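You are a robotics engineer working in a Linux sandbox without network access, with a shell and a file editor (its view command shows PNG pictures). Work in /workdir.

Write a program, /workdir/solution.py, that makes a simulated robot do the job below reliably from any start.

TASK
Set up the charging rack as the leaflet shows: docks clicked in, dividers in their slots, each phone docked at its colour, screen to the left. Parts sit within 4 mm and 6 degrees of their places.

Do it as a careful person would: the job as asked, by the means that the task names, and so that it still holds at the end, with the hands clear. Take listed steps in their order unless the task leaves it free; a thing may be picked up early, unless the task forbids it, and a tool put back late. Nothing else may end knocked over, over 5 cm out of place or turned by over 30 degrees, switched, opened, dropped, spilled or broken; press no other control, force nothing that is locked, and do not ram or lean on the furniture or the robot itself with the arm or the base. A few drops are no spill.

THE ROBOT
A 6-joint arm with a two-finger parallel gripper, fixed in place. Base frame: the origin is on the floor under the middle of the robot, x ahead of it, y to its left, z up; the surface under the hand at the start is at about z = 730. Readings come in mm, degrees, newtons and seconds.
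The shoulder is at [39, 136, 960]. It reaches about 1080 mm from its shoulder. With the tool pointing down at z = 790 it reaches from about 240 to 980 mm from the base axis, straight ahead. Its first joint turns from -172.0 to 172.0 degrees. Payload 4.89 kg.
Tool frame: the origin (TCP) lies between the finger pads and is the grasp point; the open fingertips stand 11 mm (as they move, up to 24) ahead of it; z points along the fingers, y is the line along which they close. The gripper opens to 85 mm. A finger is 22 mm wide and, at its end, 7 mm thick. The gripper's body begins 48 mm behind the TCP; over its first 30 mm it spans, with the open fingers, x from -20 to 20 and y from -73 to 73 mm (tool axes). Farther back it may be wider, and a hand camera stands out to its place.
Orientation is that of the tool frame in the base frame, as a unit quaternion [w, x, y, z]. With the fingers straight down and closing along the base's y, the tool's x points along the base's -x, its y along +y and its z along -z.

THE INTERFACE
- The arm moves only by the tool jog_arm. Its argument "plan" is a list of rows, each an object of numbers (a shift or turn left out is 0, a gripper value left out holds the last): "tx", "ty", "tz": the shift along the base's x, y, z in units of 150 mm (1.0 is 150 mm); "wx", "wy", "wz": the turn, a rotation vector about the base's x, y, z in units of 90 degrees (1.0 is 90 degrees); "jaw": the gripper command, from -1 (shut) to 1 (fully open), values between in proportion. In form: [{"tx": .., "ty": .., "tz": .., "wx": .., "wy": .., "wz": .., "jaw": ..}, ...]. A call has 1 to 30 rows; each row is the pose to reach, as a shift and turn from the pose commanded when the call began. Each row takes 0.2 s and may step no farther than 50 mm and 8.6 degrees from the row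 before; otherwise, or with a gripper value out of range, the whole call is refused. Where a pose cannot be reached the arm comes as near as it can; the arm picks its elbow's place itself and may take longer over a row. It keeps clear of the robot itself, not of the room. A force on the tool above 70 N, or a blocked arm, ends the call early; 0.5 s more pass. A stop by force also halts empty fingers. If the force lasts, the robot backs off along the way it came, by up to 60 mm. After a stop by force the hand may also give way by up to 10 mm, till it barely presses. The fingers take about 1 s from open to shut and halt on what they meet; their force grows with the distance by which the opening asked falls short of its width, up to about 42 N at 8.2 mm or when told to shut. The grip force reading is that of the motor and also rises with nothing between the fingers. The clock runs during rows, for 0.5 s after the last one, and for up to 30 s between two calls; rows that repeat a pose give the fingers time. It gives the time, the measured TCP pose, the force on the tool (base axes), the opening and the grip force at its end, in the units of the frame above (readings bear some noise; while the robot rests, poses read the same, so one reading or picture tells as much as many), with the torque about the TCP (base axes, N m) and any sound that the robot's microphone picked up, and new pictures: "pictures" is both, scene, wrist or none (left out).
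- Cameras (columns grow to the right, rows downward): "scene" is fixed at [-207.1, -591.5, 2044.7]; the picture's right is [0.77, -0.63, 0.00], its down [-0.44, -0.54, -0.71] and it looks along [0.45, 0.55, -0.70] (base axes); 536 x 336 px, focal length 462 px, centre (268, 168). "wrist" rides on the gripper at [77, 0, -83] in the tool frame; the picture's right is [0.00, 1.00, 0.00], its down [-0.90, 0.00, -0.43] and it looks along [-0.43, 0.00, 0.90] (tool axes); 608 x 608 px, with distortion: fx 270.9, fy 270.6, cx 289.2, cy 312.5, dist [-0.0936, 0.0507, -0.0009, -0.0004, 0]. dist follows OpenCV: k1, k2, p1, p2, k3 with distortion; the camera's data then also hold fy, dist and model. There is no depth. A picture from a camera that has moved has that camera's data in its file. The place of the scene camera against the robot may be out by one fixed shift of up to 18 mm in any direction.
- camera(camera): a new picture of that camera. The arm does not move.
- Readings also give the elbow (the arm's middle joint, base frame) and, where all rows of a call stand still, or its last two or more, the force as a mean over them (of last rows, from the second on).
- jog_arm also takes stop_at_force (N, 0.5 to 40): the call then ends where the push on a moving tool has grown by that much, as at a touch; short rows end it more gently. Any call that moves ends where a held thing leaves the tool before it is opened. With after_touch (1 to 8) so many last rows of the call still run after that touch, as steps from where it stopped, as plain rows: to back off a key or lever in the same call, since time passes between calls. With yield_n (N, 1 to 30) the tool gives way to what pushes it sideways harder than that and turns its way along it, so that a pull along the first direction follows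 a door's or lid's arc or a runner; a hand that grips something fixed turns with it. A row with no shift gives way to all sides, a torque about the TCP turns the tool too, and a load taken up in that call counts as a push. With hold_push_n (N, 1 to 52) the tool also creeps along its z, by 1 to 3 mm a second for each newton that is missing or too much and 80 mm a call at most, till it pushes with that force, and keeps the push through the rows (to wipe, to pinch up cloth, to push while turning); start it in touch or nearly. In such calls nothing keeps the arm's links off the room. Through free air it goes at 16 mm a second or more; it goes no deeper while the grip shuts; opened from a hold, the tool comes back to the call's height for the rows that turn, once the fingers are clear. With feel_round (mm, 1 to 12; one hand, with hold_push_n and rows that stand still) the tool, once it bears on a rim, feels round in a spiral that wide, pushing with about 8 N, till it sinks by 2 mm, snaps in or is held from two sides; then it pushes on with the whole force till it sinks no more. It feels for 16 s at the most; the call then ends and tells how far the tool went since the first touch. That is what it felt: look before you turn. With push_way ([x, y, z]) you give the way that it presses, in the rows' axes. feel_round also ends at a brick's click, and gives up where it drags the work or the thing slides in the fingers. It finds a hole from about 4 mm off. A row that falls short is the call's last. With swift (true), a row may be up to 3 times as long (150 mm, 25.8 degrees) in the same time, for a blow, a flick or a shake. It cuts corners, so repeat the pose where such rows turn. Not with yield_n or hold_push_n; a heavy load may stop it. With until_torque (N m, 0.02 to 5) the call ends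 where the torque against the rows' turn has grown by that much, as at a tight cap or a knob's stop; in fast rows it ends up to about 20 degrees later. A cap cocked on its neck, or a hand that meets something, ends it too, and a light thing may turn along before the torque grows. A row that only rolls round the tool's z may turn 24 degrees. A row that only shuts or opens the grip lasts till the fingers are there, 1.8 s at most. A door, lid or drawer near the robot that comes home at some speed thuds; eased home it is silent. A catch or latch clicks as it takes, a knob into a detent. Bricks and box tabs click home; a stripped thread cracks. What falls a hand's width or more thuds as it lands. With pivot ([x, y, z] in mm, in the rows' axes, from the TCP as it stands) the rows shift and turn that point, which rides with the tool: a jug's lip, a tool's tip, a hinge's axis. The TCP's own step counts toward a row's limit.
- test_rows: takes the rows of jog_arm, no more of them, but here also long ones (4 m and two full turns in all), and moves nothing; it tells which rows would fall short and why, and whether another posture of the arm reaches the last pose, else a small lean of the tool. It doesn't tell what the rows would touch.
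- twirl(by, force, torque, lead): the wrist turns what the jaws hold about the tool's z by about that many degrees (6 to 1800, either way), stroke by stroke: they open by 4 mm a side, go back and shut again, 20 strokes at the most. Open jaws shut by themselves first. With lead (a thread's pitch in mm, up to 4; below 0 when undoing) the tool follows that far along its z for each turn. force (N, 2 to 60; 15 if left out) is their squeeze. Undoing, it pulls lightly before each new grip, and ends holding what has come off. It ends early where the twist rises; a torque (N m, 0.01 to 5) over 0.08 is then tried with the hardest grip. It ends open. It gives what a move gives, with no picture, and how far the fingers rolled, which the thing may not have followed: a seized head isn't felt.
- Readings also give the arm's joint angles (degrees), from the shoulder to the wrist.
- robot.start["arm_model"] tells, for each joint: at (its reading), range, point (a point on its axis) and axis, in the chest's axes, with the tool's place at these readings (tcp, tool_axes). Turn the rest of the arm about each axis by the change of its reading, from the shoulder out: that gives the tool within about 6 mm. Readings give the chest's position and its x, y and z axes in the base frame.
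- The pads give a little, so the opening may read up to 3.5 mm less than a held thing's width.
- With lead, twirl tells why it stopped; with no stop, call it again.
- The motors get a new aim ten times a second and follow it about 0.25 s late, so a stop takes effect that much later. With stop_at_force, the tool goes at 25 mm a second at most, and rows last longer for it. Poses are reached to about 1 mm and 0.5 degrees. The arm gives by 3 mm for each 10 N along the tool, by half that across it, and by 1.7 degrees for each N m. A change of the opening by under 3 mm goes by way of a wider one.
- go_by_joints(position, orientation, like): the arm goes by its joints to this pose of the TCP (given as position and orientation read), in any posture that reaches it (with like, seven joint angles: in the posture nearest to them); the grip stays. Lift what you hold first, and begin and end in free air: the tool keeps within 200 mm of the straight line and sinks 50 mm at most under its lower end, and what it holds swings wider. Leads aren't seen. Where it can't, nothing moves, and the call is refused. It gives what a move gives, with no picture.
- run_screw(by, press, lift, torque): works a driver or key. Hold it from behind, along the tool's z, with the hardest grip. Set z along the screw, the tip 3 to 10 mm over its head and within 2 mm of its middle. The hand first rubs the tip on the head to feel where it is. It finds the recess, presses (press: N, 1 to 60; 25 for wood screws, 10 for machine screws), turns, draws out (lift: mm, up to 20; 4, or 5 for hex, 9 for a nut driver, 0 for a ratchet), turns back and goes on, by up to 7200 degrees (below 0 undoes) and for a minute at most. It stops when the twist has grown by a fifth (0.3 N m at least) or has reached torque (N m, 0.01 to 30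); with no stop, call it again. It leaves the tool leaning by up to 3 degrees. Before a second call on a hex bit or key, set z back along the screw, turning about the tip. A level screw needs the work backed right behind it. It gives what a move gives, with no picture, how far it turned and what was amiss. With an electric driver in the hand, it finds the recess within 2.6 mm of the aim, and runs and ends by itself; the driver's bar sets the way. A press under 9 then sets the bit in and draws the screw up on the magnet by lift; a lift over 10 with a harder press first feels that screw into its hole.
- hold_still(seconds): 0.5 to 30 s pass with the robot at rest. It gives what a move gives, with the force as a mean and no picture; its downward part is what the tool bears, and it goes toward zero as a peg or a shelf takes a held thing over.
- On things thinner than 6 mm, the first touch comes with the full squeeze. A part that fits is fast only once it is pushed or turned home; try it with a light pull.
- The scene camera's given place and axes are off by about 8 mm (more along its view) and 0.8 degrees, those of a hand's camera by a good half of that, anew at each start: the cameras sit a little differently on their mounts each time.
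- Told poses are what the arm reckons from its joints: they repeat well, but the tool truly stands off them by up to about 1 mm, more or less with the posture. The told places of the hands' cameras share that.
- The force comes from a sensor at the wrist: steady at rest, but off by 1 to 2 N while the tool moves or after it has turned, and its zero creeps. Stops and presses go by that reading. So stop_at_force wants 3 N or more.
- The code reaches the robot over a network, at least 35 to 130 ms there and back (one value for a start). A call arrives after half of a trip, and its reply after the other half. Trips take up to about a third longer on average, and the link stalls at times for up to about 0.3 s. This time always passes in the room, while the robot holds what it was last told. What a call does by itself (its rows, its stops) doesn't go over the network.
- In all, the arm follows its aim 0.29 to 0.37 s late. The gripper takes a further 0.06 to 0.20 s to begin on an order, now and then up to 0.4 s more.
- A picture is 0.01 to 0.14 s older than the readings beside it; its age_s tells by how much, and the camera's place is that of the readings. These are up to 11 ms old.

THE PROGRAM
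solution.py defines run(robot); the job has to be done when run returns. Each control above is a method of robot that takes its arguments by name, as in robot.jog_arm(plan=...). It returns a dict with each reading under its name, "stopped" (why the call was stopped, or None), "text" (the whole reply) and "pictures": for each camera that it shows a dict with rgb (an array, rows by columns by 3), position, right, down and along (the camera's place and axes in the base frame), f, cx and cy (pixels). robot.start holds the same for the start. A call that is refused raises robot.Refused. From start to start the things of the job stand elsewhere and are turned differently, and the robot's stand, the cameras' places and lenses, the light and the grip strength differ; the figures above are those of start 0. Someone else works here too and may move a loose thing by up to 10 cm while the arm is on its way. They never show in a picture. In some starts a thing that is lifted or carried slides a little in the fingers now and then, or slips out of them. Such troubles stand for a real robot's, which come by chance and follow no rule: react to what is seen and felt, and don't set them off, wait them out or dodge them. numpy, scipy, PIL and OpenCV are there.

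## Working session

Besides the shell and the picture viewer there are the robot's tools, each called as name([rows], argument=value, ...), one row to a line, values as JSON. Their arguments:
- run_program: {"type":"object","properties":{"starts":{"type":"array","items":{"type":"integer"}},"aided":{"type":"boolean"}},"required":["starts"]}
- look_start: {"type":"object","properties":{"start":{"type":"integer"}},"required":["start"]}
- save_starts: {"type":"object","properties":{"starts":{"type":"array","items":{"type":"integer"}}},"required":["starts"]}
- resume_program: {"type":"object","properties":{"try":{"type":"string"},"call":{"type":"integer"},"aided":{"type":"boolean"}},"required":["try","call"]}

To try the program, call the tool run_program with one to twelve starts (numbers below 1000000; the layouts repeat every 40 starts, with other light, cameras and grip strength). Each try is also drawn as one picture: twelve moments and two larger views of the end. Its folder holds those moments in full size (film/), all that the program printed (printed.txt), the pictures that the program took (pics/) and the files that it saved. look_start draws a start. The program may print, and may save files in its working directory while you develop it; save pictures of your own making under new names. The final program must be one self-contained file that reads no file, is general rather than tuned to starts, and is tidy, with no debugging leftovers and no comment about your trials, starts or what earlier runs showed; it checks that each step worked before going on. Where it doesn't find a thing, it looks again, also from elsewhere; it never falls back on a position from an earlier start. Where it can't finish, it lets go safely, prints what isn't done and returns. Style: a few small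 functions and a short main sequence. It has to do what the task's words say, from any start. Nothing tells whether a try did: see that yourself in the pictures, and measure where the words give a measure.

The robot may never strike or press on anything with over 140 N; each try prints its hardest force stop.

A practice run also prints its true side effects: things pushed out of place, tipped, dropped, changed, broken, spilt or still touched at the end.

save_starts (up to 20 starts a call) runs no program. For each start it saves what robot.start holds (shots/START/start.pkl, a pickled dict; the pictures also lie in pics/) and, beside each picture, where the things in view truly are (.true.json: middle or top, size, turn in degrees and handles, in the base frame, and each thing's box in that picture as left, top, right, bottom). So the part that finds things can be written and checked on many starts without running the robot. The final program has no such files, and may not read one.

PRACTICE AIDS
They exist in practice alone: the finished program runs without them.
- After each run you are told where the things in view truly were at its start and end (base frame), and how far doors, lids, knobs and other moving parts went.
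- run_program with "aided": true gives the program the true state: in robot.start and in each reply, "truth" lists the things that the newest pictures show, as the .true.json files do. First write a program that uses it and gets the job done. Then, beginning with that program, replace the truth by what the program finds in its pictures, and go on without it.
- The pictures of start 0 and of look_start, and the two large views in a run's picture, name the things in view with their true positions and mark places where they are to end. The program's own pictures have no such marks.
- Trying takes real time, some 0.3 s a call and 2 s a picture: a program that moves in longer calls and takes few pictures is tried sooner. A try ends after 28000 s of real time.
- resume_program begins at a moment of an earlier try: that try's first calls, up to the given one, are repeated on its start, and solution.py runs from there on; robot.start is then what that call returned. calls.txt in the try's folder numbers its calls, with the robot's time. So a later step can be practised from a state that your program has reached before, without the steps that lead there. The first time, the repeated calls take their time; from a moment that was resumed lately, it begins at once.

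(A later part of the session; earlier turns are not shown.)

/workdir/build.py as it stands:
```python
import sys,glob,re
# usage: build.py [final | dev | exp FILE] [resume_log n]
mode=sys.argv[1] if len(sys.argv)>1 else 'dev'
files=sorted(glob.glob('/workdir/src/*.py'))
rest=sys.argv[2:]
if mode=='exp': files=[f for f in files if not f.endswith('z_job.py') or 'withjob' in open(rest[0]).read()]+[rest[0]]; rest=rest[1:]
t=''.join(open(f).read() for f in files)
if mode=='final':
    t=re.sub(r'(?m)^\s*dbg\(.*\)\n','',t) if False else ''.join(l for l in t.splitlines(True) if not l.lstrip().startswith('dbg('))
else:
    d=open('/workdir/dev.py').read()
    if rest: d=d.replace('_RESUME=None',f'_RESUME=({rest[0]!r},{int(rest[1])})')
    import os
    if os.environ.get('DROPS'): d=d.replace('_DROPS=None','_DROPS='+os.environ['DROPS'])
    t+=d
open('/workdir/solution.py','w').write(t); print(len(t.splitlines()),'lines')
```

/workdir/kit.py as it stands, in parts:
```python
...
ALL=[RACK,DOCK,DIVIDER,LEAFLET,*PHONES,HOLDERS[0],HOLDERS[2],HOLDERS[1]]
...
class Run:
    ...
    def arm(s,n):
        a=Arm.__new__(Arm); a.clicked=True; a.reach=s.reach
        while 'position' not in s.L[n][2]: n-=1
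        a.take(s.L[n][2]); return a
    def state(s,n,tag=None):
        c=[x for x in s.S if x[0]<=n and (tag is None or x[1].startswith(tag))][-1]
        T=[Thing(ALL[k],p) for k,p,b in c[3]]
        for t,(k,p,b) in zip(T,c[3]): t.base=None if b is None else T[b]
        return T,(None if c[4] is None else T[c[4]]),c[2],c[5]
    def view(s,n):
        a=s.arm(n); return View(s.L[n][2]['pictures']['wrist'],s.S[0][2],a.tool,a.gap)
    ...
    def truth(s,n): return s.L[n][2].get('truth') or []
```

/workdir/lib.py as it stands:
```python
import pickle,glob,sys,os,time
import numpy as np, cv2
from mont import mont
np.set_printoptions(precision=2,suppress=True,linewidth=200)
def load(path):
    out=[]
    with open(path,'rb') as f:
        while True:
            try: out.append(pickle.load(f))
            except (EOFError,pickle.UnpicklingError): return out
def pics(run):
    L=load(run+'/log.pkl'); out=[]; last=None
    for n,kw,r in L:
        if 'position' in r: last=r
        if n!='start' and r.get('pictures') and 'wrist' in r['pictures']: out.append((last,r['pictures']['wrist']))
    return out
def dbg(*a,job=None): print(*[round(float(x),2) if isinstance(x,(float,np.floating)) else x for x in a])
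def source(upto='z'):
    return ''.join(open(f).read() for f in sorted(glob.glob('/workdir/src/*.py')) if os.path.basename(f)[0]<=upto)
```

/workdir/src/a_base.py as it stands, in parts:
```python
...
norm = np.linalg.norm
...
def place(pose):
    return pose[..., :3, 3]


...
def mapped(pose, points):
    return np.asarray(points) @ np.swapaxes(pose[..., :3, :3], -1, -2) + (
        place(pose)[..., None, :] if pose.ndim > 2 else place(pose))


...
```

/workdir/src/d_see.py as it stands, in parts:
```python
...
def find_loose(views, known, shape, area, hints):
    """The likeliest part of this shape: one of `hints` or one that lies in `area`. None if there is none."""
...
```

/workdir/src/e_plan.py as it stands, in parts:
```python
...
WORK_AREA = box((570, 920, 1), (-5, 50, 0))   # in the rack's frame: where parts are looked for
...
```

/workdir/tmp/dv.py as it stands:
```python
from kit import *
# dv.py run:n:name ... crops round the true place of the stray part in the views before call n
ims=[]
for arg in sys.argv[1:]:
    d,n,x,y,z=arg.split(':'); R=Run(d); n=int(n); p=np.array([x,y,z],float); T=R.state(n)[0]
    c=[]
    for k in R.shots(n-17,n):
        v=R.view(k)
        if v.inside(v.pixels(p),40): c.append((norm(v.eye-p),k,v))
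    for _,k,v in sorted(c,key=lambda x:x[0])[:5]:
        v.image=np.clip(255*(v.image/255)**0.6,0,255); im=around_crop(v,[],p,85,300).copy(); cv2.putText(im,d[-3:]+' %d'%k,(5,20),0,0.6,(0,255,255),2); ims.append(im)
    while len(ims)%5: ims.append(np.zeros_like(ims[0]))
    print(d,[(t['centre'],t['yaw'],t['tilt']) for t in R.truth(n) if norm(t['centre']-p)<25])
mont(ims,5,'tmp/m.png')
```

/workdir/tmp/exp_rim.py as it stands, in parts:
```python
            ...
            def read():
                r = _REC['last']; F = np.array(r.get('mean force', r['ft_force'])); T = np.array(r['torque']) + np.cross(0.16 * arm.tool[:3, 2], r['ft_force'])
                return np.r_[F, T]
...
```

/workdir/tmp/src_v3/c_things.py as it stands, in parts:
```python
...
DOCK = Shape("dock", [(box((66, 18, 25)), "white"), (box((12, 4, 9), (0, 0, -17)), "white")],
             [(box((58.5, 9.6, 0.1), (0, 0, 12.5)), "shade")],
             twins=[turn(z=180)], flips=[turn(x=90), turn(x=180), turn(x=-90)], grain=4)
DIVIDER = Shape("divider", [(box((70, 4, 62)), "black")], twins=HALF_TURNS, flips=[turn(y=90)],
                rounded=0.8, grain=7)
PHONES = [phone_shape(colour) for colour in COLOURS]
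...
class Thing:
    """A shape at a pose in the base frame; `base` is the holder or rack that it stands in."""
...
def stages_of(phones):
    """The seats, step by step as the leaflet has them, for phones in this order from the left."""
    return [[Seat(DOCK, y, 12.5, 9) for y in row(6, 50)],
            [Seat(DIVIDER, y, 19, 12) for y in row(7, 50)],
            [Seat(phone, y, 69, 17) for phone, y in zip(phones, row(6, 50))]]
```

```bash
cd /workdir && cat > tmp/l5.py <<'EOF'
# l5.py RUN:n:shape[:x:y:z] - find_loose on the nine views that end at call n
import os; os.environ['UPTO']='z'
from kit import *
import kit
np.set_printoptions(precision=1,suppress=True,linewidth=200)
V=os.environ.get('V')
def dbg(*a,job=None):
    if V: print('   ',*[round(float(x),2) if isinstance(x,(float,np.floating)) else x for x in a],flush=True)
kit.dbg=dbg
for arg in sys.argv[1:]:
    d,n,name,*p=arg.split(':'); R=Run(d); n=int(n); shape=[s for s in ALL if s.name.startswith(name)][0]
    later=[x[0] for x in R.S if x[1]=='reviewed' and x[0]>=n]
    T=R.state(later[0],'reviewed')[0] if later else R.state(n)[0]
    if not later:
        last=R.arm(R.S[-1][0]).tool; T.remove(min((t for t in T if t.shape is shape),key=lambda t:norm(place(t.pose)-place(last))))
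    known=[t for t in T if not(t.shape is shape and t.base is None)]
    shots=R.shots(n-17,n); views=[R.view(k) for k in shots]; truth={tuple(t['centre']):t for k in shots for t in R.truth(k)}
    for _ in range(Counter([DOCK]*6+[DIVIDER]*7+PHONES)[shape]-sum(t.shape is shape for t in known)):
        t0=time.time(); rack=known[0]; holders=[t for t in known if isinstance(t.shape,Holder)]
        hints=[Thing(shape,h.pose@s,h) for h in holders if shape in h.shape.parts for s in h.shape.places]+[Thing(shape,rack.pose@s.spot,rack) for s in sum(stages_of(PHONES),[]) if s.shape is shape]
        q=find_loose(views,known,shape,rack.pose@WORK_AREA,hints)
        if q:
            known.append(q); c=mapped(q.pose,(shape.corners.min(0)+shape.corners.max(0))/2)
            t=min([t for t in truth.values() if shape.name in t['name']],key=lambda t:norm(t['centre']-c))
            print(arg,'=>',c,'lean %.0f'%np.degrees(np.arccos(q.pose[2,2])),'based' if q.base else '','err',np.array(t['centre'])-c,t['tilt'],'%.0fs'%(time.time()-t0),flush=True)
        else: print(arg,'=> NONE','%.0fs'%(time.time()-t0),flush=True)
EOF
(./py tmp/l5.py 015_start179:238:divider 015_start179:407:divider 015_start206:125:dock 015_start179:54:dock 015_start179:98:dock 015_start263:138:dock 015_start263:175:dock 015_start265:427:white > tmp/l1a.txt 2>&1 &) ; timeout 500 ./py tmp/l5.py 015_start251:222:divider 015_start201:276:divider 015_start263:264:divider 015_start242:228:divider 015_start242:452:blue 015_start206:219:dock 015_start251:88:dock 015_start265:288:divider > tmp/l1b.txt 2>&1; sleep 20; cat tmp/l1a.txt tmp/l1b.txt | cut -c1-200
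```

```text
015_start179:238:divider => [757.2  30.1 775.2] lean 18  err [-1.2  0.9 -0.2] 19 7s
015_start179:407:divider => [712.6 119.2 778.7] lean 163  err [-0.6  0.8  0.3] 18 25s
015_start206:125:dock => [843.2 710.  738.9] lean 90  err [ 0.8 -1.   0.1] 90 11s
015_start206:125:dock => [703.5 353.2 767.9] lean 0  err [-23.5  91.8  -8.9] 0 61s
015_start179:54:dock => [836.5 416.1 738.9] lean 90  err [-1.5  0.9  0.1] 90 13s
015_start179:54:dock => [884.1  97.8 739. ] lean 90  err [-51.1 180.2  17. ] 0 11s
015_start179:98:dock => [583.5 254.1 739. ] lean 90  err [146.5 140.9  20. ] 0 11s
015_start251:222:divider => [751.6 361.6 744.3] lean 85  err [ 0.4 -0.6  0.7] 95 25s
015_start201:276:divider => [499.7 -88.7 763.7] lean 2  err [-0.7  1.7  2.3] 2 7s
015_start263:264:divider => [648.  166.1 731.7] lean 90  err [-0.  -1.1  0.3] 90 6s
015_start242:228:divider => [587.9 298.  731. ] lean 90  err [ 0.1 -1.   1. ] 90 5s
015_start242:452:blue => [572.3 278.9 734.3] lean 90  err [-0.3 -0.9 -0.3] 90 25s
015_start206:219:dock => [704.4 361.7 758.9] lean 90  err [-24.4  83.3   0.1] 0 14s
015_start206:219:dock => [843.2 710.  738.9] lean 90  err [ 0.8 -1.   0.1] 90 12s
015_start206:219:dock => [680.5 316.9 760.6] lean 90  err [ -0.5 128.1  -1.6] 0 60s
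015_start251:88:dock => [753.3 353.  749.5] lean 89  err [-0.3 -0.   0.5] 90 12s
```

```bash
cd /workdir; cat tmp/l1a.txt tmp/l1b.txt | cut -c1-200; ps aux | grep l5.py | head -3
```

```text
015_start179:238:divider => [757.2  30.1 775.2] lean 18  err [-1.2  0.9 -0.2] 19 7s
015_start179:407:divider => [712.6 119.2 778.7] lean 163  err [-0.6  0.8  0.3] 18 25s
015_start206:125:dock => [843.2 710.  738.9] lean 90  err [ 0.8 -1.   0.1] 90 11s
015_start206:125:dock => [703.5 353.2 767.9] lean 0  err [-23.5  91.8  -8.9] 0 61s
015_start179:54:dock => [836.5 416.1 738.9] lean 90  err [-1.5  0.9  0.1] 90 13s
015_start179:54:dock => [884.1  97.8 739. ] lean 90  err [-51.1 180.2  17. ] 0 11s
015_start179:98:dock => [583.5 254.1 739. ] lean 90  err [146.5 140.9  20. ] 0 11s
015_start263:138:dock => [822.2 263.  738.8] lean 90  err [-92.2 132.   20.2] 0 59s
015_start263:175:dock => [587.  387.3 739. ] lean 90  err [143.    7.7  20. ] 0 11s
015_start265:427:white => [772.1 241.4 791.2] lean 76  err [-0.1 -0.4 -0.2] 76 37s
015_start251:222:divider => [751.6 361.6 744.3] lean 85  err [ 0.4 -0.6  0.7] 95 25s
015_start201:276:divider => [499.7 -88.7 763.7] lean 2  err [-0.7  1.7  2.3] 2 7s
015_start263:264:divider => [648.  166.1 731.7] lean 90  err [-0.  -1.1  0.3] 90 6s
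015_start242:228:divider => [587.9 298.  731. ] lean 90  err [ 0.1 -1.   1. ] 90 5s
015_start242:452:blue => [572.3 278.9 734.3] lean 90  err [-0.3 -0.9 -0.3] 90 25s
015_start206:219:dock => [704.4 361.7 758.9] lean 90  err [-24.4  83.3   0.1] 0 14s
015_start206:219:dock => [843.2 710.  738.9] lean 90  err [ 0.8 -1.   0.1] 90 12s
015_start206:219:dock => [680.5 316.9 760.6] lean 90  err [ -0.5 128.1  -1.6] 0 60s
015_start251:88:dock => [753.3 353.  749.5] lean 89  err [-0.3 -0.   0.5] 90 12s
agent     6856  0.0  0.0   4320  2648 ?        S    14:05   0:00 grep l5.py
```

```bash
cd /workdir && ./py tmp/dv.py 015_start206:125:705:353:770 015_start206:219:695:340:760; V=1 timeout 400 ./py tmp/l5.py 015_start206:125:dock | cut -c1-150 | tail -40
```

```text
015_start206 []
015_start206 []
    candidate [846.2 713.3 738.8] 0.88 0.97 3488.46
    candidate [846.2 713.3 738.9] 0.85 0.95 3495.75
    candidate [846.3 713.4 738.7] 0.88 0.97 3490.13
    candidate [844.4 711.1 742.5] 0.62 0.87 3282.49
    candidate [844.2 710.9 742.6] 0.64 0.88 3290.23
    candidate [845.3 712.4 739. ] 0.64 0.92 3247.24
    candidate [844.9 711.9 739.6] 0.64 0.92 3264.06
    candidate [839.8 704.9 751.4] 0.3 0.72 2751.29
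    candidate [840.7 705.4 749.9] 0.33 0.75 2851.71
    loose dock [3427. 3066. 3058. 2408. 2402. 2350.]
015_start206:125:dock => [843.2 710.  738.9] lean 90  err [ 0.8 -1.   0.1] 90 8s
    candidate [705.2 353.1 769.8] 0.56 0.86 8528.34
    candidate [929.9  14.3 747.6] 0.42 0.58 792.77
    candidate [703.5 353.2 772.4] 0.94 0.97 10231.05
    candidate [703.6 353.2 772.1] 0.93 0.97 10201.28
    candidate [930.2  12.9 748.1] 0.4 0.57 789.41
    candidate [930.1   9.9 747.7] 0.4 0.55 698.08
    candidate [926.1  14.  749.3] 0.44 0.54 665.88
    loose dock [11041. 10894.  4818.   332.   316.   293.]
015_start206:125:dock => [703.5 353.2 767.9] lean 0  err [-23.5  91.8  -8.9] 0 40s
```

View /workdir/tmp/m.png

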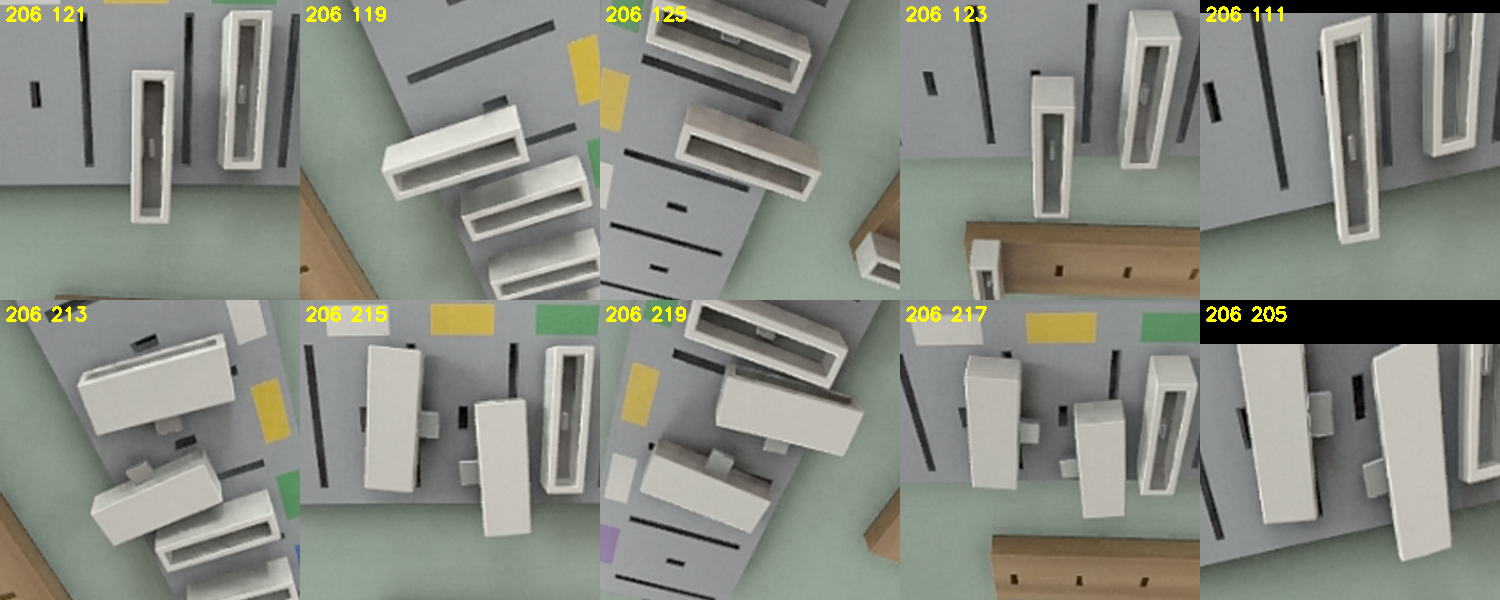

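```bash
cd /workdir && python build.py dev && python -c "import ast;ast.parse(open('solution.py').read())" && grep -n "_DROPS=" solution.py
```

```text
1464 lines
1439:_DROPS=None
```

run_program(starts=[60,64,70,71,73,76,47,48], aided=true)

```text
start 60: the program ran to its end; ended at 1109 s after 395 calls; force stops 0; side effects: none; picture: runs/017_start60/film.png
truly, at the start (base frame, mm): black divider middle [729.0, -43.0, 766.0], turned -24.0 degrees; black divider middle [759.0, -56.0, 766.0], turned -24.0 degrees; black divider middle [788.0, -68.0, 766.0], turned -24.0 degrees; black divider middle [817.0, -81.0, 766.0], turned -24.0 degrees; black divider middle [847.0, -94.0, 766.0], turned -24.0 degrees; black divider middle [876.0, -107.0, 766.0], turned -24.0 degrees; black divider middle [905.0, -120.0, 766.0], turned -24.0 degrees; small red phone middle [769.0, 521.0, 796.0], turned -13.0 degrees; small blue phone middle [646.0, 549.0, 796.0], turned -13.0 degrees; small green phone middle [851.0, 502.0, 796.0], turned -13.0 degrees; small yellow phone middle [687.0, 540.0, 796.0], turned -13.0 degrees; small white phone middle [810.0, 511.0, 796.0], turned -13.0 degrees; small purple phone middle [728.0, 530.0, 796.0], turned -13.0 degrees; white dock middle [859.0, 362.0, 750.0], turned 25.0 degrees; white dock middle [848.0, 282.0, 756.0], turned -94.0 degrees; white dock middle [844.0, 232.0, 756.0], turned -94.0 degrees
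truly, at the end (base frame, mm): black divider middle [730.0, 370.0, 770.0], turned -90.0 degrees; black divider middle [730.0, 320.0, 770.0], turned 90.0 degrees; black divider middle [730.0, 269.0, 770.0], turned 90.0 degrees; black divider middle [730.0, 220.0, 770.0], turned 90.0 degrees; black divider middle [730.0, 171.0, 770.0], turned 90.0 degrees; black divider middle [730.0, 120.0, 770.0], turned 90.0 degrees; black divider middle [730.0, 70.0, 770.0], turned 90.0 degrees; small red phone middle [730.0, 345.0, 820.0], turned -90.0 degrees; small blue phone middle [730.0, 295.0, 820.0], turned -90.0 degrees; small green phone middle [730.0, 245.0, 820.0], turned -90.0 degrees; small yellow phone middle [730.0, 195.0, 820.0], turned -90.0 degrees; small white phone middle [730.0, 145.0, 820.0], turned -90.0 degrees; small purple phone middle [730.0, 95.0, 820.0], turned -90.0 degrees; white dock middle [730.0, 345.0, 759.0], turned 89.0 degrees; white dock middle [730.0, 295.0, 759.0], turned -90.0 degrees; white dock middle [730.0, 245.0, 759.0], turned -90.0 degrees
Looking again: the divider is not in the fingers
The rack is set up.

start 64: the program ran to its end; ended at 991 s after 367 calls; force stops 0; side effects: none; picture: runs/017_start64/film.png
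truly, at the start (base frame, mm): black divider middle [577.0, 40.0, 766.0], turned 25.0 degrees; black divider middle [606.0, 54.0, 766.0], turned 25.0 degrees; black divider middle [635.0, 67.0, 766.0], turned 25.0 degrees; black divider middle [664.0, 81.0, 766.0], turned 25.0 degrees; black divider middle [693.0, 94.0, 766.0], turned 25.0 degrees; black divider middle [722.0, 108.0, 766.0], turned 25.0 degrees; black divider middle [751.0, 121.0, 766.0], turned 25.0 degrees; small red phone middle [604.0, 701.0, 796.0], turned 31.0 degrees; small blue phone middle [496.0, 636.0, 796.0], turned 31.0 degrees; small green phone middle [676.0, 745.0, 796.0], turned 31.0 degrees; small yellow phone middle [532.0, 657.0, 796.0], turned 31.0 degrees; small white phone middle [640.0, 723.0, 796.0], turned 31.0 degrees; small purple phone middle [568.0, 679.0, 796.0], turned 31.0 degrees; white dock middle [729.0, 541.0, 748.0], turned -32.0 degrees; white dock middle [717.0, 453.0, 756.0], turned -84.0 degrees; white dock middle [722.0, 403.0, 756.0], turned -84.0 degrees
truly, at the end (base frame, mm): black divider middle [580.0, 220.0, 770.0], turned 90.0 degrees; black divider middle [580.0, 270.0, 770.0], turned 90.0 degrees; black divider middle [580.0, 319.0, 770.0], turned 90.0 degrees; black divider middle [580.0, 370.0, 770.0], turned 90.0 degrees; black divider middle [580.0, 420.0, 770.0], turned 90.0 degrees; black divider middle [580.0, 470.0, 770.0], turned 90.0 degrees; black divider middle [580.0, 520.0, 770.0], turned 90.0 degrees; small red phone middle [580.0, 495.0, 820.0], turned -90.0 degrees; small blue phone middle [580.0, 445.0, 820.0], turned -90.0 degrees; small green phone middle [580.0, 395.0, 820.0], turned -90.0 degrees; small yellow phone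 middle [580.0, 345.0, 820.0], turned -90.0 degrees; small white phone middle [580.0, 295.0, 820.0], turned -90.0 degrees; small purple phone middle [580.0, 245.0, 820.0], turned -90.0 degrees; white dock middle [580.0, 495.0, 759.0], turned -90.0 degrees; white dock middle [580.0, 445.0, 759.0], turned -90.0 degrees; white dock middle [580.0, 395.0, 759.0], turned -90.0 degrees
The rack is set up.

start 70: the program ran to its end; ended at 1047 s after 363 calls; force stops 0; side effects: none; picture: runs/017_start70/film.png
truly, at the start (base frame, mm): black divider middle [516.0, -12.0, 766.0], turned -12.0 degrees; black divider middle [547.0, -18.0, 766.0], turned -12.0 degrees; black divider middle [579.0, -24.0, 766.0], turned -12.0 degrees; black divider middle [610.0, -31.0, 766.0], turned -12.0 degrees; black divider middle [641.0, -37.0, 766.0], turned -12.0 degrees; black divider middle [673.0, -44.0, 766.0], turned -12.0 degrees; black divider middle [704.0, -50.0, 766.0], turned -12.0 degrees; small red phone middle [583.0, 588.0, 796.0], turned -21.0 degrees; small blue phone middle [466.0, 633.0, 796.0], turned -21.0 degrees; small green phone middle [662.0, 557.0, 796.0], turned -21.0 degrees; small yellow phone middle [505.0, 618.0, 796.0], turned -21.0 degrees; small white phone middle [622.0, 572.0, 796.0], turned -21.0 degrees; small purple phone middle [544.0, 603.0, 796.0], turned -21.0 degrees; white dock middle [666.0, 410.0, 748.0], turned 32.0 degrees; white dock middle [704.0, 327.0, 756.0], turned -78.0 degrees; white dock middle [715.0, 278.0, 756.0], turned -78.0 degrees
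truly, at the end (base frame, mm): black divider middle [580.0, 421.0, 770.0], turned 90.0 degrees; black divider middle [580.0, 370.0, 770.0], turned 90.0 degrees; black divider middle [580.0, 320.0, 770.0], turned 90.0 degrees; black divider middle [580.0, 271.0, 770.0], turned 90.0 degrees; black divider middle [580.0, 221.0, 770.0], turned 90.0 degrees; black divider middle [580.0, 171.0, 770.0], turned 90.0 degrees; black divider middle [580.0, 119.0, 770.0], turned 90.0 degrees; small red phone middle [580.0, 395.0, 820.0], turned -90.0 degrees; small blue phone middle [580.0, 345.0, 820.0], turned -90.0 degrees; small green phone middle [580.0, 295.0, 820.0], turned -90.0 degrees; small yellow phone middle [580.0, 245.0, 820.0], turned -90.0 degrees; small white phone middle [580.0, 195.0, 820.0], turned -90.0 degrees; small purple phone middle [580.0, 145.0, 820.0], turned -90.0 degrees; white dock middle [580.0, 395.0, 759.0], turned 90.0 degrees; white dock middle [580.0, 295.0, 759.0], turned -90.0 degrees; white dock middle [580.0, 245.0, 759.0], turned -90.0 degrees
The rack is set up.

start 71: the program ran to its end; ended at 1077 s after 380 calls; force stops 0; side effects: none; picture: runs/017_start71/film.png
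truly, at the start (base frame, mm): black divider middle [666.0, 95.0, 766.0], turned 14.0 degrees; black divider middle [698.0, 103.0, 766.0], turned 14.0 degrees; black divider middle [729.0, 110.0, 766.0], turned 14.0 degrees; black divider middle [760.0, 118.0, 766.0], turned 14.0 degrees; black divider middle [791.0, 125.0, 766.0], turned 14.0 degrees; black divider middle [822.0, 133.0, 766.0], turned 14.0 degrees; black divider middle [853.0, 141.0, 766.0], turned 14.0 degrees; small red phone middle [664.0, 691.0, 796.0], turned 25.0 degrees; small blue phone middle [550.0, 638.0, 796.0], turned 25.0 degrees; small green phone middle [740.0, 726.0, 796.0], turned 25.0 degrees; small yellow phone middle [588.0, 655.0, 796.0], turned 25.0 degrees; small white phone middle [702.0, 708.0, 796.0], turned 25.0 degrees; small purple phone middle [626.0, 673.0, 796.0], turned 25.0 degrees; white dock middle [840.0, 612.0, 750.0], turned -162.0 degrees; white dock middle [829.0, 529.0, 756.0], turned -84.0 degrees; white dock middle [835.0, 479.0, 756.0], turned -84.0 degrees
truly, at the end (base frame, mm): black divider middle [680.0, 270.0, 770.0], turned 90.0 degrees; black divider middle [680.0, 320.0, 770.0], turned 90.0 degrees; black divider middle [680.0, 369.0, 770.0], turned 90.0 degrees; black divider middle [680.0, 420.0, 770.0], turned 90.0 degrees; black divider middle [680.0, 470.0, 770.0], turned 90.0 degrees; black divider middle [680.0, 520.0, 770.0], turned 90.0 degrees; black divider middle [680.0, 569.0, 770.0], turned 90.0 degrees; small red phone middle [680.0, 545.0, 820.0], turned -90.0 degrees; small blue phone middle [680.0, 495.0, 820.0], turned -90.0 degrees; small green phone middle [680.0, 445.0, 820.0], turned -90.0 degrees; small yellow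 phone middle [680.0, 395.0, 820.0], turned -90.0 degrees; small white phone middle [680.0, 345.0, 820.0], turned -90.0 degrees; small purple phone middle [680.0, 295.0, 820.0], turned -90.0 degrees; white dock middle [680.0, 295.0, 759.0], turned -90.0 degrees; white dock middle [680.0, 495.0, 759.0], turned -90.0 degrees; white dock middle [680.0, 445.0, 759.0], turned -90.0 degrees
The rack is set up.

start 73: the program ran to its end; ended at 991 s after 363 calls; force stops 0; side effects: none; picture: runs/017_start73/film.png
truly, at the start (base frame, mm): black divider middle [615.0, 24.0, 766.0], turned -9.0 degrees; black divider middle [647.0, 19.0, 766.0], turned -9.0 degrees; black divider middle [678.0, 14.0, 766.0], turned -9.0 degrees; black divider middle [710.0, 9.0, 766.0], turned -9.0 degrees; black divider middle [741.0, 4.0, 766.0], turned -9.0 degrees; black divider middle [773.0, -1.0, 766.0], turned -9.0 degrees; black divider middle [805.0, -6.0, 766.0], turned -9.0 degrees; small red phone middle [721.0, 564.0, 796.0], turned -3.0 degrees; small blue phone middle [595.0, 571.0, 796.0], turned -3.0 degrees; small green phone middle [804.0, 560.0, 796.0], turned -3.0 degrees; small yellow phone middle [637.0, 569.0, 796.0], turned -3.0 degrees; small white phone middle [762.0, 562.0, 796.0], turned -3.0 degrees; small purple phone middle [679.0, 566.0, 796.0], turned -3.0 degrees; white dock middle [722.0, 456.0, 756.0], turned -91.0 degrees; white dock middle [764.0, 425.0, 751.0], turned 89.0 degrees; white dock middle [720.0, 356.0, 756.0], turned -91.0 degrees
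truly, at the end (base frame, mm): black divider middle [630.0, 470.0, 770.0], turned 90.0 degrees; black divider middle [630.0, 419.0, 770.0], turned 90.0 degrees; black divider middle [630.0, 371.0, 770.0], turned 90.0 degrees; black divider middle [630.0, 320.0, 770.0], turned 90.0 degrees; black divider middle [630.0, 271.0, 770.0], turned 90.0 degrees; black divider middle [630.0, 220.0, 770.0], turned 90.0 degrees; black divider middle [630.0, 170.0, 770.0], turned 90.0 degrees; small red phone middle [630.0, 445.0, 820.0], turned -90.0 degrees; small blue phone middle [630.0, 395.0, 820.0], turned -90.0 degrees; small green phone middle [630.0, 345.0, 820.0], turned -90.0 degrees; small yellow phone middle [630.0, 295.0, 820.0], turned -90.0 degrees; small white phone middle [630.0, 245.0, 820.0], turned -90.0 degrees; small purple phone middle [630.0, 195.0, 820.0], turned -90.0 degrees; white dock middle [630.0, 345.0, 759.0], turned -90.0 degrees; white dock middle [630.0, 445.0, 759.0], turned 90.0 degrees; white dock middle [630.0, 295.0, 759.0], turned -90.0 degrees
The rack is set up.

start 76: the program ran to its end; ended at 1061 s after 369 calls; force stops 0; side effects: none; picture: runs/017_start76/film.png
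truly, at the start (base frame, mm): black divider middle [585.0, 78.0, 766.0], turned -13.0 degrees; black divider middle [616.0, 71.0, 766.0], turned -13.0 degrees; black divider middle [648.0, 64.0, 766.0], turned -13.0 degrees; black divider middle [679.0, 57.0, 766.0], turned -13.0 degrees; black divider middle [710.0, 50.0, 766.0], turned -13.0 degrees; black divider middle [741.0, 43.0, 766.0], turned -13.0 degrees; black divider middle [773.0, 36.0, 766.0], turned -13.0 degrees; small red phone middle [584.0, 709.0, 796.0], turned 22.0 degrees; small blue phone middle [467.0, 661.0, 796.0], turned 22.0 degrees; small green phone middle [661.0, 741.0, 796.0], turned 22.0 degrees; small yellow phone middle [506.0, 677.0, 796.0], turned 22.0 degrees; small white phone middle [622.0, 725.0, 796.0], turned 22.0 degrees; small purple phone middle [545.0, 693.0, 796.0], turned 22.0 degrees; white dock middle [696.0, 564.0, 748.0], turned -159.0 degrees; white dock middle [708.0, 472.0, 756.0], turned -96.0 degrees; white dock middle [703.0, 423.0, 756.0], turned -96.0 degrees
truly, at the end (base frame, mm): black divider middle [580.0, 519.0, 770.0], turned 90.0 degrees; black divider middle [580.0, 471.0, 770.0], turned 90.0 degrees; black divider middle [580.0, 420.0, 770.0], turned 90.0 degrees; black divider middle [580.0, 370.0, 770.0], turned 90.0 degrees; black divider middle [580.0, 321.0, 770.0], turned 90.0 degrees; black divider middle [580.0, 271.0, 770.0], turned 90.0 degrees; black divider middle [580.0, 221.0, 770.0], turned 90.0 degrees; small red phone middle [580.0, 495.0, 820.0], turned -90.0 degrees; small blue phone middle [580.0, 445.0, 820.0], turned -90.0 degrees; small green phone middle [580.0, 395.0, 820.0], turned -90.0 degrees; small yellow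 phone middle [580.0, 345.0, 820.0], turned -90.0 degrees; small white phone middle [580.0, 295.0, 820.0], turned -90.0 degrees; small purple phone middle [580.0, 245.0, 820.0], turned -90.0 degrees; white dock middle [580.0, 495.0, 759.0], turned 90.0 degrees; white dock middle [580.0, 395.0, 759.0], turned -90.0 degrees; white dock middle [580.0, 345.0, 759.0], turned -90.0 degrees
The rack is set up.

start 47: the program ran to its end; ended at 1233 s after 377 calls; force stops 0; side effects: none; picture: runs/017_start47/film.png
truly, at the start (base frame, mm): black divider middle [490.0, -29.0, 766.0], turned 2.0 degrees; black divider middle [522.0, -28.0, 766.0], turned 2.0 degrees; black divider middle [554.0, -27.0, 766.0], turned 2.0 degrees; black divider middle [586.0, -27.0, 766.0], turned 2.0 degrees; black divider middle [618.0, -26.0, 766.0], turned 2.0 degrees; black divider middle [650.0, -25.0, 766.0], turned 2.0 degrees; black divider middle [681.0, -24.0, 766.0], turned 2.0 degrees; small red phone middle [693.0, 570.0, 796.0], turned 6.0 degrees; small blue phone middle [568.0, 557.0, 796.0], turned 6.0 degrees; small green phone middle [776.0, 580.0, 796.0], turned 6.0 degrees; small yellow phone middle [609.0, 561.0, 796.0], turned 6.0 degrees; small white phone middle [735.0, 575.0, 796.0], turned 6.0 degrees; small purple phone middle [651.0, 566.0, 796.0], turned 6.0 degrees; white dock middle [744.0, 477.0, 747.0], turned 57.0 degrees; white dock middle [710.0, 306.0, 756.0], turned -86.0 degrees; white dock middle [714.0, 256.0, 756.0], turned -86.0 degrees
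truly, at the end (base frame, mm): black divider middle [595.0, 145.0, 812.0], turned 83.0 degrees; black divider middle [600.0, 178.0, 812.0], turned 82.0 degrees; black divider middle [604.0, 209.0, 812.0], turned 83.0 degrees; black divider middle [608.0, 241.0, 812.0], turned 82.0 degrees; black divider middle [612.0, 271.0, 812.0], turned 83.0 degrees; black divider middle [595.0, 310.0, 797.0], turned 177.0 degrees; black divider middle [580.0, 421.0, 770.0], turned 90.0 degrees; small red phone middle [693.0, 570.0, 796.0], turned 6.0 degrees; small blue phone middle [568.0, 557.0, 796.0], turned 6.0 degrees; small green phone middle [776.0, 580.0, 796.0], turned 6.0 degrees; small yellow phone middle [609.0, 561.0, 796.0], turned 6.0 degrees; small white phone middle [735.0, 575.0, 796.0], turned 6.0 degrees; small purple phone middle [651.0, 566.0, 796.0], turned 6.0 degrees; white dock middle [580.0, 395.0, 759.0], turned 90.0 degrees; white dock middle [580.0, 295.0, 759.0], turned -90.0 degrees; white dock middle [580.0, 245.0, 759.0], turned -90.0 degrees
Looking again: the dock has moved
Looking again: the divider is not in the fingers
Looking again: the divider does not go in
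Looking again: the divider does not go home
Looking again: the divider has moved
Looking again: the divider is not free to grip
Looking again: the divider is not in the fingers
Stopped because the divider is not in the fingers. Not in the rack: 6 x divider, 1 x red phone, 1 x blue phone, 1 x green phone, 1 x yellow phone, 1 x white phone, 1 x purple phone

start 48: the program ran to its end; ended at 948 s after 364 calls; force stops 0; side effects: none; picture: runs/017_start48/film.png
truly, at the start (base frame, mm): black divider middle [477.0, 39.0, 766.0], turned -2.0 degrees; black divider middle [509.0, 38.0, 766.0], turned -2.0 degrees; black divider middle [541.0, 37.0, 766.0], turned -2.0 degrees; black divider middle [573.0, 36.0, 766.0], turned -2.0 degrees; black divider middle [605.0, 35.0, 766.0], turned -2.0 degrees; black divider middle [637.0, 35.0, 766.0], turned -2.0 degrees; black divider middle [669.0, 34.0, 766.0], turned -2.0 degrees; small red phone middle [627.0, 614.0, 796.0], turned -12.0 degrees; small blue phone middle [504.0, 640.0, 796.0], turned -12.0 degrees; small green phone middle [709.0, 597.0, 796.0], turned -12.0 degrees; small yellow phone middle [545.0, 632.0, 796.0], turned -12.0 degrees; small white phone middle [668.0, 606.0, 796.0], turned -12.0 degrees; small purple phone middle [586.0, 623.0, 796.0], turned -12.0 degrees; white dock middle [746.0, 479.0, 747.0], turned 117.0 degrees; white dock middle [698.0, 330.0, 756.0], turned -79.0 degrees; white dock middle [708.0, 281.0, 756.0], turned -79.0 degrees
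truly, at the end (base frame, mm): black divider middle [580.0, 470.0, 770.0], turned 90.0 degrees; black divider middle [580.0, 419.0, 770.0], turned 90.0 degrees; black divider middle [580.0, 370.0, 770.0], turned 90.0 degrees; black divider middle [580.0, 320.0, 770.0], turned 90.0 degrees; black divider middle [580.0, 271.0, 770.0], turned 90.0 degrees; black divider middle [580.0, 220.0, 770.0], turned 90.0 degrees; black divider middle [580.0, 169.0, 770.0], turned 90.0 degrees; small red phone middle [580.0, 445.0, 820.0], turned -90.0 degrees; small blue phone middle [580.0, 395.0, 820.0], turned -90.0 degrees; small green phone middle [580.0, 345.0, 820.0], turned -90.0 degrees; small yellow phone middle [580.0, 295.0, 820.0], turned -90.0 degrees; small white phone middle [580.0, 245.0, 820.0], turned -90.0 degrees; small purple phone middle [580.0, 195.0, 820.0], turned -90.0 degrees; white dock middle [580.0, 445.0, 759.0], turned 90.0 degrees; white dock middle [580.0, 395.0, 759.0], turned -90.0 degrees; white dock middle [580.0, 345.0, 759.0], turned -90.0 degrees
The rack is set up.
```

```bash
cd /workdir && grep -v "\] review " runs/017_start47/debug.txt | sed 's/ cpu=[0-9]*//' | awk -F'[][ ]' '$2>=170' | cut -c1-210 | head -70
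```

```text
[171 t=467.7] lowered 5.0 [ 0.08 -0.57  9.81 -0.09  0.07  0.32] True
[173 t=475.7] lowered 5.0 [ 0.45  0.2  -0.7   0.25 -0.27  0.2 ] True
[174 t=478.0] lowered 8.0 [ 0.13  0.15 -0.8  -0.21  0.07  0.2 ] True
[178 t=486.5] pressed 10 -0.99 True
[179 t=487.7] grasp divider [649.57 -24.25 765.68] True 4.0 20.0 [ 0.   -0.   34.38] [-88.59  -0.     0.01] [-0.2   0.01  0.02]
[181 t=492.8] before pick divider [649.57 -24.25 765.68  -0.01  -0.01  91.41]
[181 t=492.8] at pick divider [649.3  -24.41 765.6   -0.01  -0.02  91.42] 0.73 0.9
[184 t=498.9] gripped 4.1 [-0.2   0.   -0.02  0.   -0.    0.  ]
[187 t=506.6] TROUBLE the divider is not in the fingers
[197 t=524.2] followed [ 0.  0. -0. -0. -0.  0.]
[197 t=524.2] followed [ 0.  0.  0. -0. -0.  0.]
[197 t=524.2] followed [ 0.  0.  0.  0. -0.  0.]
[205 t=545.9] candidate [649.3  -24.41 765.6 ] 0.41 0.74 4750.36
[205 t=545.9] candidate [651.3  -25.06 765.21] 0.7 0.88 7021.24
[205 t=545.9] candidate [651.31 -25.08 765.36] 0.7 0.89 7006.81
[205 t=545.9] candidate [652.07 -28.07 764.93] 0.43 0.89 6036.79
[205 t=545.9] candidate [649.59 -22.41 763.05] 0.52 0.8 5989.42
[205 t=545.9] loose divider [4918. 4902. 3095. 3015. 2502.]
[205 t=545.9] reviewed
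[205 t=545.9] grasp divider [651.31 -25.08 765.36] True 4.0 20.0 [ 0.   -0.   33.38] [-88.59  -0.36  -4.19] [-0.2   0.01  0.02]
[207 t=558.9] before pick divider [651.31 -25.08 765.36   3.55   3.07  91.36]
[207 t=558.9] at pick divider [651.11 -24.93 765.27   3.66   3.19  91.64] 0.69 0.93
[210 t=564.9] gripped 4.1 [0.36 0.   0.12 0.   0.03 0.  ]
[213 t=575.7] lowered 5.0 [ 0.35  0.02 28.89  0.25  0.03 -0.03] True
[215 t=581.5] lowered 5.0 [-0.35  0.6  12.1   0.14  0.03  0.09] True
[216 t=598.7] felt [-3.32  0.09 11.8 ] 
[218 t=604.1] lowered 5.0 [-1.3   1.25 12.1   0.37  0.26 -0.26] True
[219 t=621.4] felt [-1.18 -1.35 11.5 ] 
[221 t=627.3] lowered 5.0 [-0.25 -0.02 12.3   0.02  0.03 -0.49] True
[222 t=643.6] felt [-7.43 -3.16 11.4 ] 
[224 t=649.0] lowered 5.0 [ 0.57 -0.99 11.6  -0.32 -0.09 -0.14] True
[225 t=660.7] felt [-8.95 -2.56 11.5 ] 
[227 t=665.0] lowered 5.0 [ 1.52 -1.07 13.9  -0.21 -0.32  0.2 ] True
[228 t=676.3] felt [-2.82 -7.77 11.72] 
[230 t=680.5] lowered 5.0 [ 1.42  0.51 12.    0.14 -0.32 -0.26] True
[231 t=697.8] felt [-2.84  0.24 11.3 ] 
[231 t=697.8] TROUBLE the divider does not go in
[245 t=727.6] followed [-0.05 -0.04  0.01 -0.    0.    0.02]
[245 t=727.6] followed [186.47  61.47   0.01  -0.    -0.01  44.31]
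[245 t=727.6] followed [ 0.  0.  0.  0. -0.  0.]
[249 t=741.2] candidate [580.63 370.   770.65] 0.04 0.16 113.46
[249 t=741.2] candidate [580.45 320.   770.63] 0.13 0.43 465.54
[249 t=741.2] candidate [580.28 270.   770.61] 0.27 0.31 236.89
[249 t=741.2] candidate [580.1  220.   770.59] 0.02 0.52 585.02
[249 t=741.2] candidate [579.92 170.   770.58] 0.33 0.26 502.21
[249 t=741.2] candidate [409.26 281.63 732.03] 0.83 0.98 9372.12
[249 t=741.2] candidate [409.33 281.79 731.85] 0.84 0.98 9390.29
[249 t=741.2] candidate [409.27 281.62 731.98] 0.83 0.98 9369.22
[249 t=741.2] candidate [404.99 284.2  743.59] 0.49 0.83 7895.32
[249 t=741.2] loose divider [9088. 7733. 7731. 3840.  216.   82.]
[249 t=741.2] reviewed
[249 t=741.2] grasp divider [409.33 281.79 731.85] True 70.0 85.0 [ 0.   18.6  31.74] [-82.13  30.     0.  ] [-90.2  -60.02   0.01]
[251 t=751.1] before pick divider [ 409.33  281.79  731.85    8.48 -123.2  -123.2 ]
[251 t=751.1] at pick divider [ 408.84  281.78  732.02    8.73 -123.07 -123.07] 0.79 0.72
[254 t=757.1] gripped 69.9 [ 0.1  -0.    0.66 -0.   -0.15 -0.  ]
[257 t=767.2] lowered 5.0 [-0.52 -0.29 43.26 -1.23 -0.44  0.26] True
[259 t=772.5] lowered 5.0 [ 0.36  0.23 12.62  0.    0.29  0.4 ] True
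[260 t=789.8] felt [-0.16  0.71 12.35] 
[262 t=795.9] lowered 5.0 [ 0.25 -0.33 12.77 -0.51  0.12 -0.06] True
[263 t=813.1] felt [-0.26  0.53 12.07] 
[265 t=818.7] lowered 5.0 [-0.03 -0.27 12.    0.07  0.24 -0.5 ] True
[266 t=836.0] felt [ 0.63 -0.31 11.95] 
[268 t=842.1] lowered 5.0 [-0.78  0.57 12.16  0.18  0.23 -0.03] True
[269 t=859.4] felt [ 0.9  -0.79 12.23] 
[271 t=864.5] lowered 5.0 [-0.52 -0.17 12.    0.07  0.34 -0.  ] True
[272 t=881.8] felt [-2.46  3.   11.11] 
[274 t=887.6] lowered 5.0 [-0.76 -0.02 11.33 -0.04  0.59 -0.05] True
[275 t=904.8] felt [-0.7   3.61  9.35] 
[276 t=907.0] lowered 8.0 [-1.18 -0.46  8.86 -0.15  0.42  0.14] True
[280 t=917.4] pressed 10 -2.87 True
```

View /workdir/runs/017_start47/film.png

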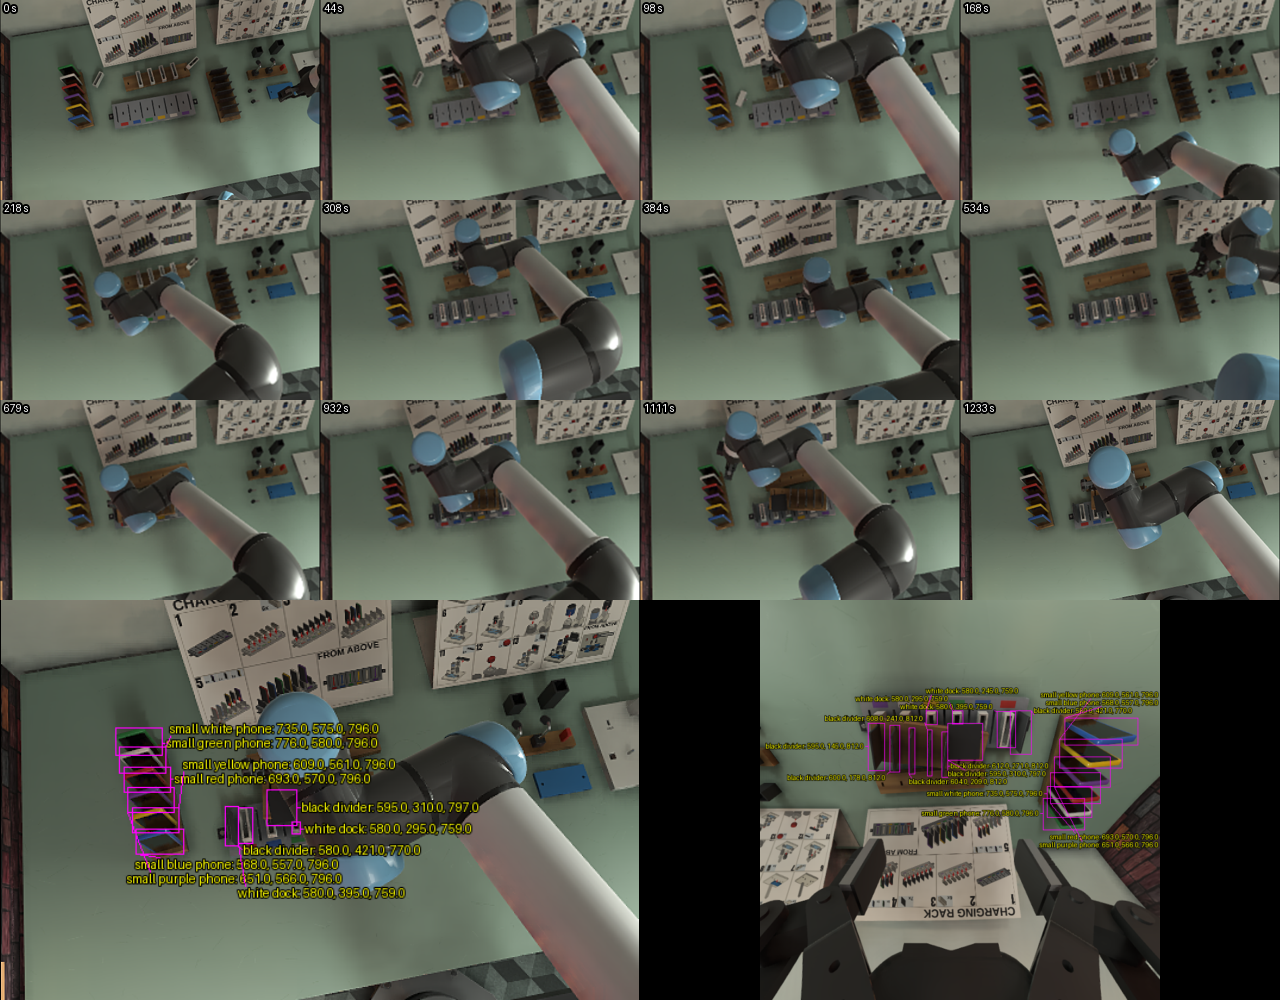

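```bash
cd /workdir && cat > tmp/w1.py <<'EOF'
from kit import *
np.set_printoptions(precision=2,suppress=True,linewidth=220)
R=Run(sys.argv[1])
for n in range(int(sys.argv[2]),int(sys.argv[3])+1):
    name,kw,r=R.L[n]
    if 'position' in r: print(n,name,len(kw.get('plan',[])),{k:v for k,v in kw.items() if k!='plan'},'t',r['time'],r['position'],'F',r['ft_force'],'T',r['torque'],r['finger_gap'],r.get('stopped'),r.get('heard'))
    else: print(n,name,[(t['centre'],t['yaw'],t['tilt']) for t in r.get('truth') or [] if len(sys.argv)>4 and sys.argv[4] in t['name']])
EOF
./py tmp/w1.py 017_start47 180 187 | cut -c1-260; ./py tmp/w1.py 017_start47 205 214 divider | cut -c1-330; ./py - <<'EOF'
from kit import *
R=Run('017_start47')
for n in (185,186,187,211): print(n,R.L[n][2]['text'][:900],'\n')
EOF
```

```text
180 jog_arm 20 {} t 492.8 [649.5, -23.6, 855.3] F [-0.8, 1.5, 2.0] T [-0.19, -0.1, -0.07] 20.0 None None
181 camera []
182 jog_arm 3 {} t 494.6 [649.4, -24.4, 834.9] F [-0.9, 0.9, 2.4] T [-0.12, -0.14, -0.05] 20.0 None None
183 jog_arm 11 {'stop_at_force': 10} t 497.4 [649.9, -24.7, 800.0] F [0.0, -0.5, 0.0] T [0.06, 0.03, -0.01] 20.0 None None
184 jog_arm 1 {} t 498.9 [649.8, -24.6, 800.0] F [-0.5, -0.4, -0.1] T [0.08, 0.03, 0.01] 4.1 None None
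185 jog_arm 11 {'stop_at_force': 20} t 501.9 [649.9, -24.6, 841.9] F [0.3, 0.9, -0.3] T [-0.15, 0.06, -0.02] 0.0 stopped in row 11: the held thing left the tool; the commanded pose is now the measured one None
186 jog_arm 1 {} t 503.1 [649.9, -24.6, 841.9] F [0.4, 0.2, -0.5] T [-0.05, 0.06, -0.01] 20.0 None None
187 jog_arm 14 {'stop_at_force': 30} t 506.6 [649.7, -24.5, 896.7] F [-0.2, 0.3, -0.3] T [-0.03, -0.03, 0.0] 20.0 None None
205 camera [([489.0, -29.0, 766.0], 2.0, 0), ([521.0, -28.0, 766.0], 2.0, 0), ([553.0, -27.0, 766.0], 2.0, 0), ([585.0, -27.0, 766.0], 2.0, 0), ([617.0, -26.0, 766.0], 2.0, 0), ([651.0, -25.0, 766.0], 2.0, 4), ([580.0, 421.0, 770.0], 90.0, 3)]
206 jog_arm 8 {} t 558.9 [657.5, -26.0, 853.5] F [-0.7, 0.3, 0.4] T [-0.03, -0.12, 0.02] 20.0 None None
207 camera [([489.0, -29.0, 766.0], 2.0, 0), ([521.0, -28.0, 766.0], 2.0, 0), ([553.0, -27.0, 766.0], 2.0, 0), ([585.0, -27.0, 766.0], 2.0, 0), ([617.0, -26.0, 766.0], 2.0, 0), ([651.0, -25.0, 766.0], 2.0, 4), ([580.0, 421.0, 770.0], 90.0, 3)]
208 jog_arm 3 {} t 560.5 [656.1, -25.7, 833.7] F [0.0, 0.1, 0.3] T [0.0, -0.02, 0.0] 20.0 None None
209 jog_arm 11 {'stop_at_force': 10} t 563.4 [654.2, -24.7, 798.4] F [-0.2, 0.2, -0.3] T [-0.01, -0.01, 0.0] 20.0 None None
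210 jog_arm 1 {} t 564.9 [654.1, -24.7, 798.4] F [-0.5, -0.5, -0.2] T [0.06, -0.03, -0.03] 4.1 None None
211 jog_arm 11 {'stop_at_force': 20} t 567.7 [654.3, -24.6, 839.6] F [-0.6, 0.2, -3.5] T [-0.02, -0.34, -0.02] 4.1 None None
212 jog_arm 26 {} t 573.9 [579.9, 363.5, 846.4] F [0.7, 0.4, -2.1] T [0.15, -0.04, 0.08] 4.1 None None
213 jog_arm 26 {'stop_at_force': 5.0} t 575.7 [579.9, 363.1, 844.8] F [0.2, 0.3, -0.1] T [0.01, 0.01, 0.0] 4.1 stopped in row 6: the force on the tool changed by as much as was asked; the commanded pose now lies on the row's line, as far along as the tool got None
214 jog_arm 11 {'stop_at_force': 10.0} t 578.6 [580.5, 368.9, 848.1] F [-0.2, -0.5, 0.1] T [-0.07, -0.03, -0.02] 4.1 None None
185 time: 501.9
position: [649.9, -24.6, 841.9]
orientation: [-0.001, 0.702, 0.713, -0.001]
ft_force: [0.3, 0.9, -0.3]
mean force: [0.34, 0.5, -0.3]
torque: [-0.15, 0.06, -0.02]
finger_gap: 0.0
grasp_force: 35.0
joint angles: [-15.5, 25.4, 0.0, 106.1, 131.4, 90.1, 73.7]
elbow: [237.2, -42.0, 1344.1]
joints allow a turn about the tool's z of: [100.0, -240.0]
chest position: [-0.0, -0.0, 960.0]
chest axes: [[1.0, 0.0, 0.0], [0.0, 1.0, 0.0], [0.0, 0.0, 1.0]]
stopped in row 11: the held thing left the tool; the commanded pose is now the measured one 

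186 time: 503.1
position: [649.9, -24.6, 841.9]
orientation: [-0.001, 0.702, 0.713, -0.001]
ft_force: [0.4, 0.2, -0.5]
mean force: [0.39, 0.42, -0.42]
torque: [-0.05, 0.06, -0.01]
finger_gap: 20.0
grasp_force: 0.0
joint angles: [-15.5, 25.4, 0.0, 106.1, 131.4, 90.1, 73.7]
elbow: [237.2, -42.0, 1344.1]
joints allow a turn about the tool's z of: [100.0, -240.0]
chest position: [-0.0, -0.0, 960.0]
chest axes: [[1.0, 0.0, 0.0], [0.0, 1.0, 0.0], [0.0, 0.0, 1.0]] 

187 time: 506.6
position: [649.7, -24.5, 896.7]
orientation: [-0.001, 0.702, 0.713, -0.001]
ft_force: [-0.2, 0.3, -0.3]
mean force: [-0.21, 0.21, -0.42]
torque: [-0.03, -0.03, 0.0]
finger_gap: 20.0
grasp_force: 0.0
joint angles: [-15.5, 20.7, 0.0, 103.2, 123.8, 90.1, 73.7]
elbow: [206.0, -33.1, 1358.0]
joints allow a turn about the tool's z of: [100.0, -240.0]
chest position: [-0.0, -0.0, 960.0]
chest axes: [[1.0, 0.0, 0.0], [0.0, 1.0, 0.0], [0.0, 0.0, 1.0]] 

211 time: 567.7
position: [654.3, -24.6, 839.6]
orientation: [-0.028, 0.696, 0.717, -0.024]
ft_force: [-0.6, 0.2, -3.5]
mean force: [-0.73, 0.27, -3.47]
torque: [-0.02, -0.34, -0.02]
finger_gap: 4.1
grasp_force: 38.8
joint angles: [-15.1, 27.4, 0.0, 102.1, 125.2, 90.8, 73.3]
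elbow: [250.1, -43.9, 1337.0]
joints allow a turn about the tool's z of: [100.0, -240.0]
chest position: [0.1, -0.0, 960.0]
chest axes: [[1.0, 0.0, -0.0001], [0.0, 1.0, 0.0], [0.0001, 0.0, 1.0]] 
```

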